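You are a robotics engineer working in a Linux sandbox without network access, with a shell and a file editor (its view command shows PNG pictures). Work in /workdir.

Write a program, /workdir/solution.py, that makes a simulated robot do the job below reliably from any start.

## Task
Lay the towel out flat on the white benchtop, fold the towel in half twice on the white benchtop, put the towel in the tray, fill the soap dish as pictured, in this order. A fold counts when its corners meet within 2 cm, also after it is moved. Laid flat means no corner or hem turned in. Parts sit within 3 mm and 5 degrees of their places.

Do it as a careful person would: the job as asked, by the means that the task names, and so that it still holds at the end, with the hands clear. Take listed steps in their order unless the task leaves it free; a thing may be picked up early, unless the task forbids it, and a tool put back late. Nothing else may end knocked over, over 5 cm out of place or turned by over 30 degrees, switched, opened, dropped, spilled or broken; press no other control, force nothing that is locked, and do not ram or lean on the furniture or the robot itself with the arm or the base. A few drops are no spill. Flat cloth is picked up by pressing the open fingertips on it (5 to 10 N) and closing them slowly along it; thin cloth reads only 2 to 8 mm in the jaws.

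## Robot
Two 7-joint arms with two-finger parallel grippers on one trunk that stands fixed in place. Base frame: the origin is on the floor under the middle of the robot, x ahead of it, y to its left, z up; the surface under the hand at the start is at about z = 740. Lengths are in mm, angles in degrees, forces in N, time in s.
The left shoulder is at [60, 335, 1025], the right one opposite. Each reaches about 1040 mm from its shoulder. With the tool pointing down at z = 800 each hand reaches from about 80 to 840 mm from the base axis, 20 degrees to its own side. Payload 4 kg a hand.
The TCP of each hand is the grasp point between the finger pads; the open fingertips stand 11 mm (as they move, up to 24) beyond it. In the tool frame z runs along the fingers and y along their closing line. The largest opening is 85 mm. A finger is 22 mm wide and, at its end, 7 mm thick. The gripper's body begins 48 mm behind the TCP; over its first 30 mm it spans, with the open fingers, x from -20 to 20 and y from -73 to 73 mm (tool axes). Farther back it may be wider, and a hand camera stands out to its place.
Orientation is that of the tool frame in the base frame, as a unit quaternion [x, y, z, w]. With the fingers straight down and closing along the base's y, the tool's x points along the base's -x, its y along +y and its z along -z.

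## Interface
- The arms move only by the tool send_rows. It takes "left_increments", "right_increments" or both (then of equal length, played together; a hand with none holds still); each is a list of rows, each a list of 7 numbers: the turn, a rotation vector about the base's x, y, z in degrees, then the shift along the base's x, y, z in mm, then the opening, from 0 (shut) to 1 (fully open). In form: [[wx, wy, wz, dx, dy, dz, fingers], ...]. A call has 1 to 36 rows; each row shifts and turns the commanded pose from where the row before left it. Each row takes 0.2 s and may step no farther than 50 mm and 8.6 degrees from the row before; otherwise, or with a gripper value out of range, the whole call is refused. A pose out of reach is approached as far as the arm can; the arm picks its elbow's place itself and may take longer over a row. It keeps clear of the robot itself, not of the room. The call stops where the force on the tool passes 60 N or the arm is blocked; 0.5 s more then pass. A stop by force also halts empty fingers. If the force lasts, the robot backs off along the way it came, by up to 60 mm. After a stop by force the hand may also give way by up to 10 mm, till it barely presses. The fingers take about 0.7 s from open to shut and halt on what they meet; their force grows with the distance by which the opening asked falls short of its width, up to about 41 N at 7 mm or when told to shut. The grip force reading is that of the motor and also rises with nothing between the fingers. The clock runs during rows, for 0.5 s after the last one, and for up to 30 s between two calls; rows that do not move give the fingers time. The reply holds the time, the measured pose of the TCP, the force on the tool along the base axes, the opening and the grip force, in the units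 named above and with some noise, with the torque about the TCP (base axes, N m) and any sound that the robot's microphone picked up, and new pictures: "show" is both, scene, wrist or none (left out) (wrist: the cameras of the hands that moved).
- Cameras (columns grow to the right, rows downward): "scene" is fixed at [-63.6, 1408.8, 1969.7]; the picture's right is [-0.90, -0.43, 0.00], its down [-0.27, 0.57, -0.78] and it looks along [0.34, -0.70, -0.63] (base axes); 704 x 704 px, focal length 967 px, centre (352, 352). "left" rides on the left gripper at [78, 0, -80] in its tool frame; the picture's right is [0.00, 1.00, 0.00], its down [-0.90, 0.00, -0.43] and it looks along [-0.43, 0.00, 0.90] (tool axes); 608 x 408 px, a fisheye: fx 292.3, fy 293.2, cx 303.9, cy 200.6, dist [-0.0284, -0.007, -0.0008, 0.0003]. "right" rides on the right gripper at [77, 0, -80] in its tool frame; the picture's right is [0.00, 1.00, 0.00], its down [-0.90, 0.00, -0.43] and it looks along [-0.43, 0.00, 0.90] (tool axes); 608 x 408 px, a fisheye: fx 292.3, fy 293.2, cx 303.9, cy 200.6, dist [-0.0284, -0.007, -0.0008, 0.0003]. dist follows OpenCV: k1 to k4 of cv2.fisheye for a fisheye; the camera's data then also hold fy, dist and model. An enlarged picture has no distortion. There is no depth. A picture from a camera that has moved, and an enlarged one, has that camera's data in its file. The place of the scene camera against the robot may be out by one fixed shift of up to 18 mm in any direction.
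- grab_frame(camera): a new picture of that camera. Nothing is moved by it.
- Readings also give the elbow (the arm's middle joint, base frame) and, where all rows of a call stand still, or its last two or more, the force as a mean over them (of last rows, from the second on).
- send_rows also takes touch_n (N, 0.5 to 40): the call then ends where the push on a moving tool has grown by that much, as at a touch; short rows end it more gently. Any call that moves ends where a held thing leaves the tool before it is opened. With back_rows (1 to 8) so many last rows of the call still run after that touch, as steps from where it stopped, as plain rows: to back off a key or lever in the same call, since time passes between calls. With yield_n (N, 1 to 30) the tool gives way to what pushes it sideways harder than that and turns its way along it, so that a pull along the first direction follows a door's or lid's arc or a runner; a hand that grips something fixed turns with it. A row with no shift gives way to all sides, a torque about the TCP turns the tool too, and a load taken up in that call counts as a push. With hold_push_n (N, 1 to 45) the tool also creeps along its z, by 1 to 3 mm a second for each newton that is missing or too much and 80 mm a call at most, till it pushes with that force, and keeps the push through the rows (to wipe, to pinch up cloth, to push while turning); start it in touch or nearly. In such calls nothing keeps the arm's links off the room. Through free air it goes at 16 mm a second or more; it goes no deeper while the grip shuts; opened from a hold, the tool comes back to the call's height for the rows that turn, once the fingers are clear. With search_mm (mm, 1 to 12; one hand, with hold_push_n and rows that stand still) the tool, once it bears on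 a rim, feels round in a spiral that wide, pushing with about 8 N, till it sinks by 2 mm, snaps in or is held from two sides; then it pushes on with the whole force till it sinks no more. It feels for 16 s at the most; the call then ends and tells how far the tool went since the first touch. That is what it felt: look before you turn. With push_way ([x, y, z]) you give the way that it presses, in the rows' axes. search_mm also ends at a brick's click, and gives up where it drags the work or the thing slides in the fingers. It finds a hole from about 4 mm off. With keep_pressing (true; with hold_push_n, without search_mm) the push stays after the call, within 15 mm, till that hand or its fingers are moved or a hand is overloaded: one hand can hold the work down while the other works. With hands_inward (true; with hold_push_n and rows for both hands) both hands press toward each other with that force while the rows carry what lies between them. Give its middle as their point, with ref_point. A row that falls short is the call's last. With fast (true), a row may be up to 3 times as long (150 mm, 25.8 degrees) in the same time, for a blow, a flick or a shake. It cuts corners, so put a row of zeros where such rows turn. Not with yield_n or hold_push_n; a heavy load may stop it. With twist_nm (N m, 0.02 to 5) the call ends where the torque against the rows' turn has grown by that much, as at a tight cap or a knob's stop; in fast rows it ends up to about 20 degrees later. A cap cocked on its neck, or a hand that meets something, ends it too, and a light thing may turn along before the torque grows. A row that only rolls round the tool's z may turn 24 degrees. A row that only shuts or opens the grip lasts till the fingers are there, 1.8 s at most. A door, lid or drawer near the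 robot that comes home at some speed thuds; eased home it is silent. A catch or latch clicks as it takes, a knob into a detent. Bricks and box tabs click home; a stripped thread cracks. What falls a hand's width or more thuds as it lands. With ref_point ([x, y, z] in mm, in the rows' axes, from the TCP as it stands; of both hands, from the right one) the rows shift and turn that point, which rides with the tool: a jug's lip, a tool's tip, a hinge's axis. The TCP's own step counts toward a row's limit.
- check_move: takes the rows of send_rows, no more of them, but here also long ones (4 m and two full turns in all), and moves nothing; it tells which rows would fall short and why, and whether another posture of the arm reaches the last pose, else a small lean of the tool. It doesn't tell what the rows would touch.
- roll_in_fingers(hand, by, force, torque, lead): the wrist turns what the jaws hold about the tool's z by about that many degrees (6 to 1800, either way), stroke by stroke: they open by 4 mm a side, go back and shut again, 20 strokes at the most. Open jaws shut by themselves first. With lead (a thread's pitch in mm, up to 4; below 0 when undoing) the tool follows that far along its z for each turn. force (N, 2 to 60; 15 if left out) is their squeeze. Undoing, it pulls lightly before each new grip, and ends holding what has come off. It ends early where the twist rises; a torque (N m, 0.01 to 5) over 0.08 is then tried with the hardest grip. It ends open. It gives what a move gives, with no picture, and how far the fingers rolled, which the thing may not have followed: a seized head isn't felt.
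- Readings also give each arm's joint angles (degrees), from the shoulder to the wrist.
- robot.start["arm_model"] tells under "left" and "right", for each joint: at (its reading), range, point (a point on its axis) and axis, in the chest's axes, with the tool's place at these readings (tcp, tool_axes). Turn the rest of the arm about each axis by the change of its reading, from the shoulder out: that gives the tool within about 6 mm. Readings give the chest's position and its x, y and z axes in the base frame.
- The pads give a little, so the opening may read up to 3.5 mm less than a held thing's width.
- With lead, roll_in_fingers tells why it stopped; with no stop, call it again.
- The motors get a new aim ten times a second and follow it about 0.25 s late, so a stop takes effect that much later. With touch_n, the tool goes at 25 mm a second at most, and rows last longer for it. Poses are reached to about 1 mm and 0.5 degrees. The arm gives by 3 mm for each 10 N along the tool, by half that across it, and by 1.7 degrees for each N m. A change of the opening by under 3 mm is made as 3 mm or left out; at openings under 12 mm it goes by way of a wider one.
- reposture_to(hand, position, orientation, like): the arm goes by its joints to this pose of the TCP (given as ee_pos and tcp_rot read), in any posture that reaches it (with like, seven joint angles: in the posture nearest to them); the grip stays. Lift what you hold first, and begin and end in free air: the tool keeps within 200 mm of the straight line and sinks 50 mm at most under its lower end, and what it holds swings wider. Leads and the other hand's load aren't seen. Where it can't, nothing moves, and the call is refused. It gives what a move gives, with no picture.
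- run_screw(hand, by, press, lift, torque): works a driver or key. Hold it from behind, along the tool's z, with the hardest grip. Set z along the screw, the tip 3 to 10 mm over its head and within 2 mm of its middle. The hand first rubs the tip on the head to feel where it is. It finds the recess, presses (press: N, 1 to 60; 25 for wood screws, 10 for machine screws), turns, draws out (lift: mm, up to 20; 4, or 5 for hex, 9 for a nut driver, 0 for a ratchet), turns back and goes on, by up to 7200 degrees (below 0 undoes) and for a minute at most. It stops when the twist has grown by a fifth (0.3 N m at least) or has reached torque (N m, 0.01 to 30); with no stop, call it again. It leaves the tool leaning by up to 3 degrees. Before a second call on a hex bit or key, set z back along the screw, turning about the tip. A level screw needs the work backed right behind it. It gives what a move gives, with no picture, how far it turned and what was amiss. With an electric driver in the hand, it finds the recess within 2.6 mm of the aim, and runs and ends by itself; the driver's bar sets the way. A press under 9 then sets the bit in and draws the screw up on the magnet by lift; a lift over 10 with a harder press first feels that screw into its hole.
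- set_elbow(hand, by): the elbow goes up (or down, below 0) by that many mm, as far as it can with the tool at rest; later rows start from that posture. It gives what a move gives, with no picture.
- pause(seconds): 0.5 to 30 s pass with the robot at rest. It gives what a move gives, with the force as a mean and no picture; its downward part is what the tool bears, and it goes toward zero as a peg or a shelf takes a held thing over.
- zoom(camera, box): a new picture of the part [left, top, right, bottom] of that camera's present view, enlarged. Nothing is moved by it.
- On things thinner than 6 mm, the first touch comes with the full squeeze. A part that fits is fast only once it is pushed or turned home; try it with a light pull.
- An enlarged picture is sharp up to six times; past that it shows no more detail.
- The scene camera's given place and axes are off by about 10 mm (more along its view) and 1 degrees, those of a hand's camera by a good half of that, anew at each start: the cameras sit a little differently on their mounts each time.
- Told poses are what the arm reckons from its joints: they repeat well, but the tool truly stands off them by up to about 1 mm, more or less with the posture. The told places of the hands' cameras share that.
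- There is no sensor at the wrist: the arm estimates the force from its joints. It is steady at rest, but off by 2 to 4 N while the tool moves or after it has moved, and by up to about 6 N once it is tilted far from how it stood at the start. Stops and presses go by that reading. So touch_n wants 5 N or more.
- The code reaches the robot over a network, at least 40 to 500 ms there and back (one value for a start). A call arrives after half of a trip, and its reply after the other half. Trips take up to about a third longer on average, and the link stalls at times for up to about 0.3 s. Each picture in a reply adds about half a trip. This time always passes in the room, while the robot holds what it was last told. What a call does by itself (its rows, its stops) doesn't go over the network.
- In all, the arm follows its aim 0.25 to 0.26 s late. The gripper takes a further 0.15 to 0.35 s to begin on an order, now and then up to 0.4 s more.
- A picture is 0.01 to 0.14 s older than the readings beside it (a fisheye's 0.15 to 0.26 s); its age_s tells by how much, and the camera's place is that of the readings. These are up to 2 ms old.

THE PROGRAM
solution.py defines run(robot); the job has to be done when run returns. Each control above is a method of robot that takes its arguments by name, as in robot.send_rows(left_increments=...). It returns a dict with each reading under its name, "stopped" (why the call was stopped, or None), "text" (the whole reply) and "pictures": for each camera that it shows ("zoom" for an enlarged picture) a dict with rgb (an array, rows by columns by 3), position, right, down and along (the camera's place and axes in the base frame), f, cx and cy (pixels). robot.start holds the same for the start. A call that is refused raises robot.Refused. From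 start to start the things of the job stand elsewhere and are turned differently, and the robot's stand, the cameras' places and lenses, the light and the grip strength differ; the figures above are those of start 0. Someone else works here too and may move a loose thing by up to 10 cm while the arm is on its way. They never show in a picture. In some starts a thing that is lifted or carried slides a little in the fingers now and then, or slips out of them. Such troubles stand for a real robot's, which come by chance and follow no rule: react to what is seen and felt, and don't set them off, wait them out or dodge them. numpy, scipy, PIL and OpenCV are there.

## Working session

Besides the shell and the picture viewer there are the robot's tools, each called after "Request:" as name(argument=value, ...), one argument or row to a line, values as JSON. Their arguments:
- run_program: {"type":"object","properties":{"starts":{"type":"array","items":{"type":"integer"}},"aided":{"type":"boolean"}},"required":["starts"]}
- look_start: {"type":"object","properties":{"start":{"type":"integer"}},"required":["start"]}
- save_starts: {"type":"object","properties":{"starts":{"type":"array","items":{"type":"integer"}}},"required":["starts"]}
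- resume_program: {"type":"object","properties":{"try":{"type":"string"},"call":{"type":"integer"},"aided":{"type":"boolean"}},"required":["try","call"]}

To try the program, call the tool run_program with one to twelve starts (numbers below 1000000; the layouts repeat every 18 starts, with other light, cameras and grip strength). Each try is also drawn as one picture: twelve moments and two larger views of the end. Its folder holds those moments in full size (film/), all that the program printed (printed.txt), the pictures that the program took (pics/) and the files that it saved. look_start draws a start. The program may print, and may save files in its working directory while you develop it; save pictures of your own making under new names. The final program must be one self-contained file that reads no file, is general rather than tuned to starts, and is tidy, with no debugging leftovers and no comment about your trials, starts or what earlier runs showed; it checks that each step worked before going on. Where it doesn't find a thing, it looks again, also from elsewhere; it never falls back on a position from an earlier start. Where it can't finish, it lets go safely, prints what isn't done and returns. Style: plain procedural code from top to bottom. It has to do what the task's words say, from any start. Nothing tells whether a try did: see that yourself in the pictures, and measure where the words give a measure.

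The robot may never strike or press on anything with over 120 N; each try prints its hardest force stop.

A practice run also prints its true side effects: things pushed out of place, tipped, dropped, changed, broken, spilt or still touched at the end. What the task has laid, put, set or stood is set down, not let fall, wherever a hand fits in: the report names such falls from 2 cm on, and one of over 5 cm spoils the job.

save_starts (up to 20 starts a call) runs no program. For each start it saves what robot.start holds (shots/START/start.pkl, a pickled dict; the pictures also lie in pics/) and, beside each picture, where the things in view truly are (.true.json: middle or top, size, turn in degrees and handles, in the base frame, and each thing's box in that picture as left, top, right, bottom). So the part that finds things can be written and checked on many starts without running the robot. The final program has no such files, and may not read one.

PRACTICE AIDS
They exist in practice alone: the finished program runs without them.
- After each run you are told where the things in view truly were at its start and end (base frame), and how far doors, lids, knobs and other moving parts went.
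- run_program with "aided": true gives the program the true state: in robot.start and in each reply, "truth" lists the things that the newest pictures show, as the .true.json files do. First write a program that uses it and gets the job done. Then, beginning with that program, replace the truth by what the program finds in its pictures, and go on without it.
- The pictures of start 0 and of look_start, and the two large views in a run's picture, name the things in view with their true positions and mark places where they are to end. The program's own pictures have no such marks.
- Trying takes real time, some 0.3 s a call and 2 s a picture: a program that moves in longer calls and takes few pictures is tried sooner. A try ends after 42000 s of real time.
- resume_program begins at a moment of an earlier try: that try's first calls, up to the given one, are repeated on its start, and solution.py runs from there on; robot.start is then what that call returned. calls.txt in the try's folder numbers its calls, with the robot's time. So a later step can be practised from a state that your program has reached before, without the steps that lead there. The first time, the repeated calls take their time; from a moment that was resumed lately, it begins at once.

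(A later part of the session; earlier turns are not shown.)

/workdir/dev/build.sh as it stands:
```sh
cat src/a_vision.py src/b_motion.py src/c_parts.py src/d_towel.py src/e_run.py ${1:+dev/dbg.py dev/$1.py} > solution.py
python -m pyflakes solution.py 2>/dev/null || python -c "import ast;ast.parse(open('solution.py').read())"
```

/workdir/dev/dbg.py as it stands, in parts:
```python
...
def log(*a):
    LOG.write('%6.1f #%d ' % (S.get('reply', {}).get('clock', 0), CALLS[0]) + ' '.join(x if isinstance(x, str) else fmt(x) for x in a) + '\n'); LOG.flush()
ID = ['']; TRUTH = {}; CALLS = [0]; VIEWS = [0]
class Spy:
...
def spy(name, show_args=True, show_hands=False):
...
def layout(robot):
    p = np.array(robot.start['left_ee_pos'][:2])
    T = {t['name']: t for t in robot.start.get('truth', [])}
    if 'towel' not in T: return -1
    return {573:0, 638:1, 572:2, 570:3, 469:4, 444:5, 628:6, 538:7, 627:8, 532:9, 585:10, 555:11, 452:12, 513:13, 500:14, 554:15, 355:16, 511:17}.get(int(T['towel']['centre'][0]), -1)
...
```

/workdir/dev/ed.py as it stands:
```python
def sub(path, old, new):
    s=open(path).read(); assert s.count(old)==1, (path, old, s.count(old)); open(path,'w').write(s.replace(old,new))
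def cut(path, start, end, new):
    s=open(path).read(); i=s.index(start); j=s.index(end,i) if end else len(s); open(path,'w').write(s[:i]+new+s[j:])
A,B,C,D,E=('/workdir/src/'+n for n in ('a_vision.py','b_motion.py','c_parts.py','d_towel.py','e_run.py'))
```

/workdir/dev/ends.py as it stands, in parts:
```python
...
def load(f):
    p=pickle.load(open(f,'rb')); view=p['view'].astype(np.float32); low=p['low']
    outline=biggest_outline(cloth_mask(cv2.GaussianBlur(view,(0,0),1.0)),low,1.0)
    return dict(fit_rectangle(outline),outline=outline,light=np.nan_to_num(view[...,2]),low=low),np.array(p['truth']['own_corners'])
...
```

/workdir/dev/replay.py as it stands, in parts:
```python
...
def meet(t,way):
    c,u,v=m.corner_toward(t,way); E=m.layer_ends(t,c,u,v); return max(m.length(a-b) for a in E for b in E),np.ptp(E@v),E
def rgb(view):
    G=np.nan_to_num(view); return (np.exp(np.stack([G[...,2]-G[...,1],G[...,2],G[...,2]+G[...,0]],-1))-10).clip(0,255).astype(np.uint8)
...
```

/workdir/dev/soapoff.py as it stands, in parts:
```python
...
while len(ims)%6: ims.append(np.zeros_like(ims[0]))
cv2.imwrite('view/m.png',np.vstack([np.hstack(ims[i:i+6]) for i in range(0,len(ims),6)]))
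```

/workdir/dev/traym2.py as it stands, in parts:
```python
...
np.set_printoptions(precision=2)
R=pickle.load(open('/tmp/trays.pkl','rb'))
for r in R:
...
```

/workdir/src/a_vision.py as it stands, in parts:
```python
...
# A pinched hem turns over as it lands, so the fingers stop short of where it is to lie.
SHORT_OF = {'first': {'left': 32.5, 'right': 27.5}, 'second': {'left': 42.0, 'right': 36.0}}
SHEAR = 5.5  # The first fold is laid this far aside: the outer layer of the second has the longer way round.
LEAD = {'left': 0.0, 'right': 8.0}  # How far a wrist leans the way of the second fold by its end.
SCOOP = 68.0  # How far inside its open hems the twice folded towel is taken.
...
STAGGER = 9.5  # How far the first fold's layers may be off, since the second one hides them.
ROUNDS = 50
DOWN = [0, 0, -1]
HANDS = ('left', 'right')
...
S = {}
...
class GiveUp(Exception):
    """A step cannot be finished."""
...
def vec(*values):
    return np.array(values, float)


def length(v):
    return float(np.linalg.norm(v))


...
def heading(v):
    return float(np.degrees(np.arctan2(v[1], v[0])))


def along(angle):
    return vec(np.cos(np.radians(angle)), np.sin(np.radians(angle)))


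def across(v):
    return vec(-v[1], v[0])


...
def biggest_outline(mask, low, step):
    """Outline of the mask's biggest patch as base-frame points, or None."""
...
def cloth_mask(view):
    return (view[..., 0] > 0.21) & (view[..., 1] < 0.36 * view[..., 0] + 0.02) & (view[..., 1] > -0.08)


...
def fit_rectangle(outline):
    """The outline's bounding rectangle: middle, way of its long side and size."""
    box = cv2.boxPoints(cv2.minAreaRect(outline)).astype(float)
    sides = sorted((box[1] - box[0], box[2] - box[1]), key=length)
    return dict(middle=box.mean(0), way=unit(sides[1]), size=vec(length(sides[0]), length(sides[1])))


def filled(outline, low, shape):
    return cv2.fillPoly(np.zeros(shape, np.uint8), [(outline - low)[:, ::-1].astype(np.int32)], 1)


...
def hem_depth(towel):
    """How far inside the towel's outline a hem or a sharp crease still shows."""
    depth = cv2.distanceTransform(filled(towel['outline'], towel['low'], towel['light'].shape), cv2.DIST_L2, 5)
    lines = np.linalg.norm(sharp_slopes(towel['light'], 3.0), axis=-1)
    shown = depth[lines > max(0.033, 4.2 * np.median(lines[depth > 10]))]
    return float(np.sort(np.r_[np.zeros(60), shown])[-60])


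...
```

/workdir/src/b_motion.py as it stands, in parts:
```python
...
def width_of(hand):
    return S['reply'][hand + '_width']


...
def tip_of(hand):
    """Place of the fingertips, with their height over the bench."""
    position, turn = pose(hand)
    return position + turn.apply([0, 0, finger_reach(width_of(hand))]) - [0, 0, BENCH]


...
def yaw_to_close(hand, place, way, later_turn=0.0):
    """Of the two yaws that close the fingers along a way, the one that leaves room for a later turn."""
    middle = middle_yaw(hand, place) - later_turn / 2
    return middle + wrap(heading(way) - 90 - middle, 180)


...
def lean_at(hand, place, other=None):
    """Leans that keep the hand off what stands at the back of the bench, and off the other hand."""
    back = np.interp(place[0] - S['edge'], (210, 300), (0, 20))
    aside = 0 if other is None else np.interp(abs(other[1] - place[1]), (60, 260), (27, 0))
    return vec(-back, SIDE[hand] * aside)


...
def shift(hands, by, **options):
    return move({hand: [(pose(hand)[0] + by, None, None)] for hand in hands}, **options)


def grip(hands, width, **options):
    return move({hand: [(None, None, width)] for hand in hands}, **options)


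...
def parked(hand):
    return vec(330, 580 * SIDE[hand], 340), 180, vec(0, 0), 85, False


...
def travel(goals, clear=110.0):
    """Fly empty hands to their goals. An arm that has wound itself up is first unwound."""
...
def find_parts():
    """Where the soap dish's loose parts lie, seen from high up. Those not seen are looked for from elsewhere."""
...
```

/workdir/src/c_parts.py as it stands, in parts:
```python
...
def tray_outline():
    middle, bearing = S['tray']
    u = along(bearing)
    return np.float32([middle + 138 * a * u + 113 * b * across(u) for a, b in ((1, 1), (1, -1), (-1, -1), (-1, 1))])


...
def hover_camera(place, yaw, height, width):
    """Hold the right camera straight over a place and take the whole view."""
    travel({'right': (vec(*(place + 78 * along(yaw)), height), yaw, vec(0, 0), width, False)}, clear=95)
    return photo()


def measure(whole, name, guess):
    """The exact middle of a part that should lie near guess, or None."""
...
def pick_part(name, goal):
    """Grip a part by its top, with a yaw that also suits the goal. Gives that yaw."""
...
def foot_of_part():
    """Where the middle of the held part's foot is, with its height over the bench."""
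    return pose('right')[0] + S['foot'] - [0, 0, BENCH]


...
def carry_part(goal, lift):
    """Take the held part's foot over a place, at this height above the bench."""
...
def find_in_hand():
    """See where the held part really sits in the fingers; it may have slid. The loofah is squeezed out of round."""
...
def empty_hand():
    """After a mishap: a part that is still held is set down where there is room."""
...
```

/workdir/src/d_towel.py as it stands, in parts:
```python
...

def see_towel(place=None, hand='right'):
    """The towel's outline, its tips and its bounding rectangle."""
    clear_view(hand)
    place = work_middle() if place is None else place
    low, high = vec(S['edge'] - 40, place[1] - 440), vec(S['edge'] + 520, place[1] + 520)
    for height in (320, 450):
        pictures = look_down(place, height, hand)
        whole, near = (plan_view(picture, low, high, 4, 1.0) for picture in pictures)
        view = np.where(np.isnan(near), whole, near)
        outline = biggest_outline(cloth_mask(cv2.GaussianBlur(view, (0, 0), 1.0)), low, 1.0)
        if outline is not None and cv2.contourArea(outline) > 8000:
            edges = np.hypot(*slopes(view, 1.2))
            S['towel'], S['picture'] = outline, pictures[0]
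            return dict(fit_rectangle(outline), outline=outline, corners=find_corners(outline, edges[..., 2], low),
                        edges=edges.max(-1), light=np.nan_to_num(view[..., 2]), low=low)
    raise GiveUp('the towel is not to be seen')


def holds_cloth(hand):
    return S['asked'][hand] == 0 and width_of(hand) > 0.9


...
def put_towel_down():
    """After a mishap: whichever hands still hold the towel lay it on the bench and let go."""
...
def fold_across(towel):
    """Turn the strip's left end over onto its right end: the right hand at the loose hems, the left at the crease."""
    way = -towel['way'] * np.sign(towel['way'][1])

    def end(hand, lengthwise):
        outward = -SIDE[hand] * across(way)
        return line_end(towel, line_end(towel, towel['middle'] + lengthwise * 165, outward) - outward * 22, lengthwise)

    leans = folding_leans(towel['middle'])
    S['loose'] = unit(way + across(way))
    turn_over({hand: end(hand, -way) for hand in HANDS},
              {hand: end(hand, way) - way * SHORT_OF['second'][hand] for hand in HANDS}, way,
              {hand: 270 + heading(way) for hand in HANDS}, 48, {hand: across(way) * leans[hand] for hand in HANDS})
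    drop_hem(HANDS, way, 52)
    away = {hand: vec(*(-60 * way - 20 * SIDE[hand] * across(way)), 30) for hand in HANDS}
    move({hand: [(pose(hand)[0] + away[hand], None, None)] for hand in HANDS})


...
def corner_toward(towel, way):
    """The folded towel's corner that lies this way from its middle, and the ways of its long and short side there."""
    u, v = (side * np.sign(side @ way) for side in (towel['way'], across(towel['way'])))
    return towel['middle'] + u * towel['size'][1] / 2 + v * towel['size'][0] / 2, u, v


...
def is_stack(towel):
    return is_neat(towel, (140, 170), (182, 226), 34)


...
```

```bash
cd /workdir; cp -r src dev/src_056; cat > dev/traym3.py <<'EOF'
import sys; sys.path.insert(0,'dev')
from replay import *
import pickle
R=pickle.load(open('/tmp/trays.pkl','rb'))
def masks(v):
    c=m.cloth_mask(v); med=np.median(v[c],0); d=v-med
    return c, c&(d[...,2]>-.65), c&(d[...,0]+.3*d[...,2]>-.25)
ims=[]
for r in R:
    view=r['view']; v=cv2.GaussianBlur(view,(0,0),1.0); out=[]
    for k,mk in enumerate(masks(v)):
        o=m.biggest_outline(mk,r['low'],1.0); t=dict(m.fit_rectangle(o),outline=o,light=np.nan_to_num(view[...,2]),low=r['low'])
        u=t['way']*np.sign(t['way'][0]); a,b,E=meet(t,u+m.across(u))
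        out.append('%dx%d h%2d m%4.1f %s'%(*t['size'],m.hem_depth(t),a,'ok' if m.is_stack(t) else 'XX'))
        if k==2 and any(s in r['id'] for s in('/59','/42','/41','58 290','55 321','/46')):
            im=cv2.resize(rgb(view),None,fx=2,fy=2); P=lambda p:tuple(int(x) for x in (2*(p-r['low']))[::-1])
            for p in o[::3]: cv2.circle(im,P(p),1,(0,255,0),-1)
            for p in E: cv2.circle(im,P(p),4,(255,0,0),1)
            c=P(t['middle']); im=im[max(0,c[1]-280):c[1]+280,max(0,c[0]-240):c[0]+240]; im=cv2.resize(im,(450,525)); cv2.putText(im,r['id']+' %.1f'%a,(4,16),0,.6,(255,255,255),2); ims.append(im)
    print('%-12s'%r['id'],' | '.join(out))
cv2.imwrite('view/m.png',np.vstack([np.hstack(ims[:4]),np.hstack(ims[4:8])]))
EOF
python dev/traym3.py
```

```text
052/36 238   168x206 h11 m13.6 ok | 168x206 h11 m13.6 ok | 166x205 h10 m10.8 ok
052/37 209   160x214 h16 m18.2 ok | 160x214 h16 m18.2 ok | 159x211 h15 m14.3 ok
052/38 261   167x218 h12 m13.3 ok | 167x218 h12 m13.3 ok | 166x216 h11 m12.8 ok
052/39 240   162x214 h 7 m13.5 ok | 162x214 h 7 m13.5 ok | 159x212 h 6 m 1.8 ok
052/40 352   166x225 h21 m24.0 ok | 166x224 h21 m24.0 ok | 163x220 h20 m19.2 ok
052/40 649   168x223 h19 m20.2 ok | 168x223 h18 m20.3 ok | 164x219 h17 m21.0 ok
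052/40 888   168x223 h20 m16.0 ok | 168x223 h19 m16.0 ok | 162x219 h18 m16.3 ok
052/41 207   165x214 h14 m14.1 ok | 164x214 h14 m14.1 ok | 161x208 h14 m12.0 ok
052/42 300   175x204 h10 m22.8 ok | 164x198 h 6 m 5.4 ok | 162x199 h 7 m 4.0 ok
052/43 237   157x205 h12 m12.1 ok | 157x204 h 7 m11.2 ok | 153x202 h 9 m11.5 ok
052/44 245   166x210 h 8 m 3.5 ok | 165x209 h 7 m 3.5 ok | 164x206 h 6 m 1.4 ok
052/45 241   159x209 h12 m24.0 ok | 159x209 h12 m23.4 ok | 159x207 h10 m18.4 ok
052/45 407   161x211 h10 m20.8 ok | 161x211 h10 m20.8 ok | 160x208 h 9 m20.2 ok
052/45 614   165x210 h10 m27.9 ok | 165x209 h10 m27.9 ok | 163x207 h 9 m25.5 ok
052/45 794   158x211 h13 m15.2 ok | 158x211 h12 m15.2 ok | 155x209 h11 m12.5 ok
052/46 403   162x218 h11 m11.7 ok | 161x217 h11 m11.7 ok | 159x214 h 9 m10.4 ok
052/47 540   164x218 h17 m15.7 ok | 164x218 h17 m15.7 ok | 161x214 h16 m12.8 ok
056/48 218   168x212 h22 m23.6 ok | 168x212 h22 m23.6 ok | 165x209 h21 m23.0 ok
056/48 411   171x209 h 6 m 9.3 ok | 170x208 h 6 m 7.6 ok | 169x206 h 5 m 1.0 ok
056/49 247   162x217 h11 m11.9 ok | 162x217 h10 m11.9 ok | 161x214 h10 m10.9 ok
056/50 579   161x208 h11 m17.3 ok | 161x208 h11 m18.1 ok | 160x207 h10 m17.0 ok
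056/50 773   163x215 h14 m14.8 ok | 163x215 h14 m14.8 ok | 162x213 h13 m14.5 ok
056/51 217   166x213 h 6 m 9.5 ok | 166x213 h 6 m 9.5 ok | 165x211 h 5 m 3.0 ok
056/52 332   171x206 h11 m26.5 ok | 171x206 h11 m26.5 ok | 169x203 h10 m20.0 ok
056/52 508   164x210 h11 m14.9 ok | 164x210 h11 m14.9 ok | 163x208 h10 m13.3 ok
056/53 218   171x212 h13 m27.3 ok | 171x212 h13 m27.3 ok | 170x209 h13 m21.5 ok
056/53 409   168x214 h18 m22.0 ok | 168x214 h18 m22.0 ok | 166x212 h17 m19.8 ok
056/53 622   163x211 h10 m12.0 ok | 163x211 h10 m12.0 ok | 162x210 h 9 m11.2 ok
056/54 251   158x211 h10 m16.1 ok | 158x211 h10 m16.1 ok | 156x209 h 9 m12.6 ok
056/55 321   162x214 h19 m18.0 ok | 161x213 h19 m18.0 ok | 159x211 h18 m17.1 ok
056/55 471   162x211 h 9 m 9.1 ok | 161x211 h 9 m10.0 ok | 160x207 h 8 m10.5 ok
056/56 378   164x210 h13 m12.2 ok | 164x210 h13 m12.2 ok | 162x208 h12 m11.7 ok
056/57 243   166x214 h15 m10.6 ok | 166x214 h14 m 9.4 ok | 164x212 h13 m 8.1 ok
056/58 290   166x214 h15 m19.3 ok | 166x214 h15 m19.3 ok | 162x211 h13 m16.4 ok
056/58 451   162x217 h18 m19.3 ok | 161x216 h17 m19.3 ok | 158x212 h16 m16.0 ok
056/58 805   161x219 h19 m15.0 ok | 161x218 h18 m15.0 ok | 158x214 h17 m15.0 ok
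056/59 208   181x247 h23 m19.1 XX | 158x200 h 6 m 2.1 ok | 158x201 h 7 m11.7 ok
056/59 620   187x256 h27 m27.8 XX | 158x207 h 6 m 8.1 ok | 157x207 h10 m 8.2 ok
056/59 933   186x212 h21 m33.1 XX | 165x206 h 7 m16.6 ok | 164x206 h17 m15.2 ok
```

View /workdir/view/m.png

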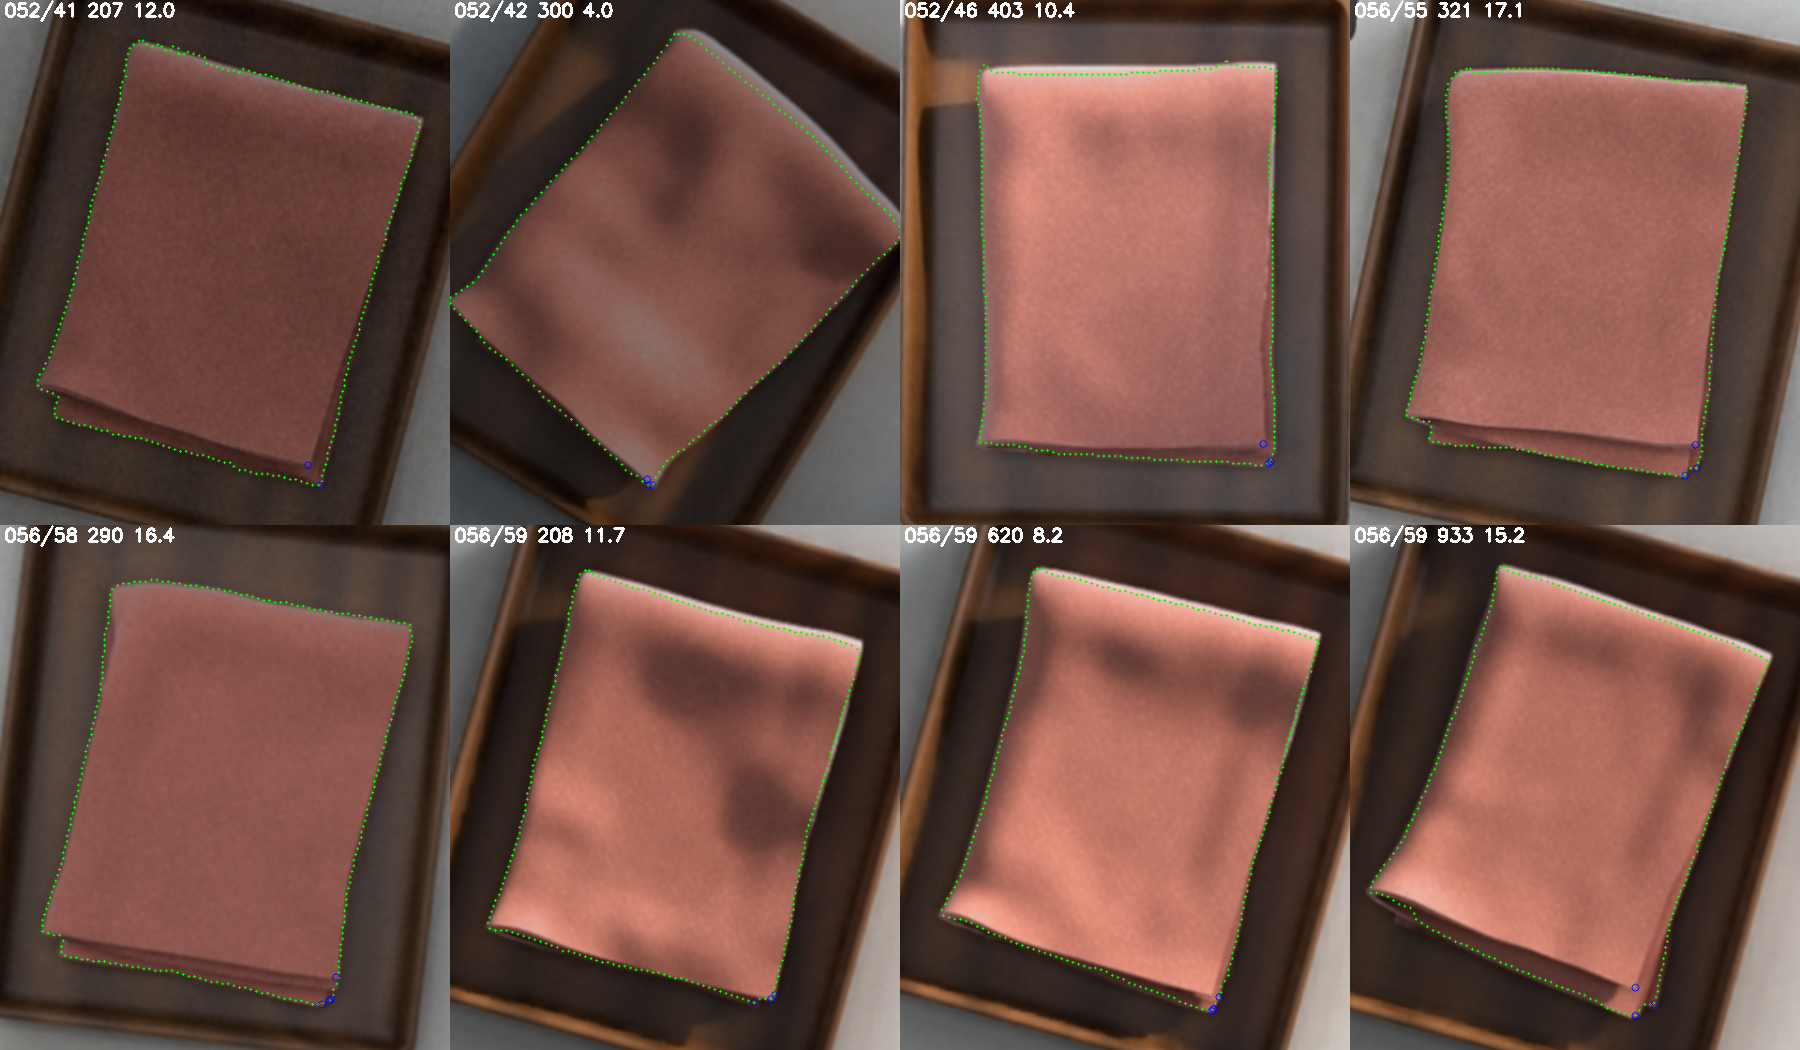

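```bash
cd /workdir; sed -i 's/return c, c&(d\[...,2\]>-.65), c&(d\[...,0\]+.3\*d\[...,2\]>-.25)/return c, c\&(d[...,0]+.3*d[...,2]>-.32), c\&(d[...,0]+.3*d[...,2]>-.29)/' dev/traym3.py; python dev/traym3.py | awk 'NR%3==0 || /\/59|\/42|\/37|\/50|\/54|\/51/'; python - <<'EOF'
exec(open('dev/ed.py').read())
sub(D,'''def see_towel(place=None''','''def cloth_in(view, low):
    """Where a plan view shows the towel. In deep shade the tray's floor takes on its hue, but is far darker."""
    view = cv2.GaussianBlur(view, (0, 0), 1.0)
    cloth, glow = cloth_mask(view), view[..., 0] + 0.3 * view[..., 2]
    floor = filled(tray_outline(), low, cloth.shape) & (glow < np.median(np.r_[0, glow[cloth]]) - 0.3)
    return cloth & (floor == 0)


def see_towel(place=None''')
sub(D,"biggest_outline(cloth_mask(cv2.GaussianBlur(view, (0, 0), 1.0)), low, 1.0)","biggest_outline(cloth_in(view, low), low, 1.0)")
sub(A,"{'first': {'left': 32.5, 'right': 27.5}, 'second': {'left': 42.0, 'right': 36.0}}","{'first': {'left': 30.5, 'right': 25.0}, 'second': {'left': 42.0, 'right': 34.5}}")
sub(A,"SHEAR = 5.5 ","SHEAR = 6.5 ")
sub(A,"LEAD = {","OUTWARD = 4.0  # The second fold is laid this far toward the loose hems: it creeps back toward the crease.\nLEAD = {")
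sub(A,"ROUNDS = 50","ROUNDS = 110")
sub(D,"""              {hand: end(hand, way) - way * SHORT_OF['second'][hand] for hand in HANDS}, way,
              {hand: 270 + heading(way) for hand in HANDS}, 48, {hand: across(way) * leans[hand] for hand in HANDS})""",
"""              {hand: end(hand, way) - way * SHORT_OF['second'][hand] + across(way) * OUTWARD for hand in HANDS},
              way, {hand: 270 + heading(way) for hand in HANDS}, 48,
              {hand: across(way) * leans[hand] for hand in HANDS})""")
EOF
cat > dev/y4.py <<'EOF'
for n in ['fold_lengthwise', 'fold_across', 'put_in_tray', 'slide_towel', 'fetch_towel', 'draw_back']: spy(n, 2)
_un, _cm, _em, _cs, _pit, _away = untangle, corners_meet, ends_meet, layer_ends, put_in_tray, put_towel_away
def untangle(*a):
    if S['reply']['clock'] > 430: raise GiveUp('time')
    _un(*a)
def layer_ends(*a):
    r = _cs(*a); log('SPREAD', (np.ptp(r @ a[3]), np.ptp(r @ a[2])), max(length(p - q) for p in r for q in r)); return r
def corners_meet(*a): log('MEET', _cm(*a)); return True
def put_in_tray(towel, thinnest): log('WHOLE', _pit(towel, 0)); return True
def pat(place, yaw, force, rows):
    travel({'left': (vec(*place, 55), yaw, lean_at('left', place), 2, True)}, clear=75)
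    shift(['left'], vec(0, 0, -50), step=5, touch_n=6); z = tip_of('left')[2]
    if rows: shift(['left'], vec(0, 0, 0), rows=rows, hold_push_n=force, push_way=DOWN)
    log('PAT at', tip_of('left'), z, S['reply']['left_ft_force'])
    shift(['left'], vec(0, 0, 45), step=10)
def lies_folded_in_tray(within):
    k = int(ID[0][1:])
    for i, (inset, force, rows) in enumerate([[(9, 6, 0), (9, 12, 6), (25, 12, 6)], [(22, 6, 0), (9, 6, 0), (4, 12, 6)]][k % 2] + [(0, 0, 0)]):
        towel = see_towel(S['tray'][0] + 60 * S['loose'], 'left')
        corner, u, v = corner_toward(towel, S['loose']); top = layer_ends(towel, corner, u, v)[-1]
        log('lies_folded EXP', i, TRUTH['towel']['own_corners'], 'top', top, 'stack', is_stack(towel), 'next', inset, force)
        if inset: pat(top - inset * (u + v), yaw_to_close('left', top, u), force, rows)
    return True
def put_towel_away():
    try: _away()
    except GiveUp as e: log('GAVE UP', repr(e))
    if any(holds_cloth(h) for h in HANDS): put_towel_down()
    travel({'left': parked('left')})
def opening(name, variant):
    w0 = width_of('right'); free = {'soap': 48.0, 'loofah': 54.0}[name]; W = []
    def to(width, **k): grip(['right'], width, **k); W.append(width_of('right'))
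    if variant == 'A': to(w0 + 14, rows=2, rest=2)
    if variant == 'B':
        for width in np.arange(free + 1 - 3.1 * (3 if name == 'loofah' else 0), free + 5, 3.1): to(width, rest=1)
    if variant == 'C':
        for width in np.arange(free - 0.7 - 3.1 * (2 if name == 'loofah' else 0), free + 6, 3.1): to(width, rest=1)
    if variant == 'D': to(free + 6, rows=18, rest=1)
    if variant != 'A': to(w0 + 14, rest=1)
    return W
def put_dish_back():
    find_parts(); k = int(ID[0][1:]); n = 0
    while S['reply']['clock'] < 760:
        name = ('soap', 'loofah')[(n // 4 + k) % 2]; variant = 'ABCD'[(n + k // 2) % 4]; n += 1
        try:
            home = S['parts'][name]; yaw = pick_part(name, home)
            if S.get('last', [0])[0] == name:
                _, var, at, y0, W, foot = S['last']; d = S['parts'][name] - at
                log('DROP', name, var, '%.2f %.2f' % (d @ along(y0), d @ along(y0 + 90)), W, foot)
            carry_part(home, 40); find_in_hand()
            carry_part(home, 15 if name == 'soap' else 29); shift(['right'], vec(0, 0, 0), rows=2)
            at, foot = foot_of_part()[:2], S['foot'].copy(); W = opening(name, variant); S['held'] = None
            shift(['right'], vec(0, 0, 70), step=30); S['parts'][name] = at
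            if n % 4 == 0:
                p = measure(hover_camera(at, yaw, 110, 70), name, at); S['last'] = [0]
                if p is not None: d = p - at; log('DROP', name, variant, '%.2f %.2f' % (d @ along(yaw), d @ along(yaw + 90)), W, foot)
            else: S['last'] = (name, variant, at, yaw, W, foot)
        except Mishap as e:
            log('MISHAP', repr(e)); S['last'] = [0]; empty_hand(); find_parts()
    raise RuntimeError('end of the experiment')
real_run = run
def run(robot):
    ID[0] = 's%d' % layout(robot)
    try: real_run(Spy(robot))
    except Exception: log(traceback.format_exc()); raise
    raise RuntimeError('end of the experiment')
EOF
sh dev/build.sh y4; awk 'length>120' src/*.py; cat dev/mock4.py | head -40
```

```text
052/37 209   160x214 h16 m18.2 ok | 160x213 h15 m15.8 ok | 160x212 h15 m16.0 ok
052/38 261   167x218 h12 m13.3 ok | 167x218 h11 m13.3 ok | 166x217 h11 m13.3 ok
052/40 649   168x223 h19 m20.2 ok | 167x221 h18 m21.4 ok | 166x220 h18 m20.8 ok
052/42 300   175x204 h10 m22.8 ok | 163x200 h 7 m 5.0 ok | 163x200 h 7 m 5.1 ok
052/45 241   159x209 h12 m24.0 ok | 159x208 h11 m21.0 ok | 159x207 h11 m20.4 ok
052/45 794   158x211 h13 m15.2 ok | 157x210 h12 m13.7 ok | 156x209 h11 m13.3 ok
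056/48 218   168x212 h22 m23.6 ok | 167x211 h21 m23.6 ok | 166x211 h21 m23.6 ok
056/50 579   161x208 h11 m17.3 ok | 161x208 h11 m19.3 ok | 161x207 h10 m18.4 ok
056/50 773   163x215 h14 m14.8 ok | 163x215 h14 m14.8 ok | 163x214 h13 m14.8 ok
056/51 217   166x213 h 6 m 9.5 ok | 166x213 h 5 m 9.5 ok | 165x213 h 5 m 4.5 ok
056/52 332   171x206 h11 m26.5 ok | 171x206 h10 m23.4 ok | 170x205 h10 m20.6 ok
056/53 409   168x214 h18 m22.0 ok | 168x213 h17 m20.6 ok | 167x213 h17 m19.1 ok
056/54 251   158x211 h10 m16.1 ok | 158x211 h10 m13.8 ok | 157x210 h 9 m12.4 ok
056/55 321   162x214 h19 m18.0 ok | 160x212 h19 m17.9 ok | 160x212 h19 m16.8 ok
056/57 243   166x214 h15 m10.6 ok | 166x213 h14 m 9.4 ok | 165x213 h14 m 8.9 ok
056/58 805   161x219 h19 m15.0 ok | 160x217 h18 m15.0 ok | 159x215 h18 m15.0 ok
056/59 208   181x247 h23 m19.1 XX | 159x202 h 8 m10.4 ok | 159x202 h 8 m10.8 ok
056/59 620   187x256 h27 m27.8 XX | 158x207 h11 m 8.2 ok | 158x207 h10 m 8.2 ok
056/59 933   186x212 h21 m33.1 XX | 166x206 h18 m17.1 ok | 165x206 h18 m15.7 ok
exec(open('dev/mock.py').read().split("if __name__")[0])
def snap(*a): pass
exec(open('dev/x4b.py').read())
for k in range(18):
    m,T=setup(k); M=work_middle(); o=[]
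    travel({h:parked(h) for h in HANDS})
    look=lambda: (grip(HANDS,40),clear_view(),travel({'right':(vec(M[0]-50,M[1],320),180,vec(-13,0),85,False)}))
    def rect(c,a,b,w):
        u=along(w); P=[c+u*i*b/2+across(u)*j*a/2 for i,j in ((1,1),(1,-1),(-1,-1),(-1,1))]
        return dict(middle=c,way=u,size=vec(a,b),corners=[corner(p,0,90) for p in P],outline=np.float32(P))
    P=folding_place(); look(); rep(m,''); redraw(rect(P,155,400,91)); print(k,P,folding_leans(P),rep(m,'redraw'))
```

```bash
cd /workdir; sed -i 's/glow\[cloth\]\]) - 0.3))/glow[cloth]]) - 0.32)/; s/glow\[cloth\]\]) - 0.3)$/glow[cloth]]) - 0.32)/' src/d_towel.py; grep -n "glow" src/d_towel.py; sh dev/build.sh y4; cd /tmp && python - <<'EOF'
import importlib.util as U,pickle,numpy as np,cv2
sp=U.spec_from_file_location('s','/workdir/solution.py'); m=U.module_from_spec(sp); sp.loader.exec_module(m)
r=pickle.load(open('/tmp/trays.pkl','rb'))[-2]; m.S['tray']=(np.array([413.,274]),-15)
print(m.fit_rectangle(m.biggest_outline(m.cloth_in(r['view'],r['low']),r['low'],1.0)), m.cloth_in(r['view']*0,r['low']).sum())
EOF
```

```text
12:    cloth, glow = cloth_mask(view), view[..., 0] + 0.3 * view[..., 2]
13:    floor = filled(tray_outline(), low, cloth.shape) & (glow < np.median(np.r_[0, glow[cloth]]) - 0.32)
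{'middle': array([417.50097656, 263.05560303]), 'way': array([ 0.96587577, -0.2590058 ]), 'size': array([158.60868803, 207.91690459])} 0
```

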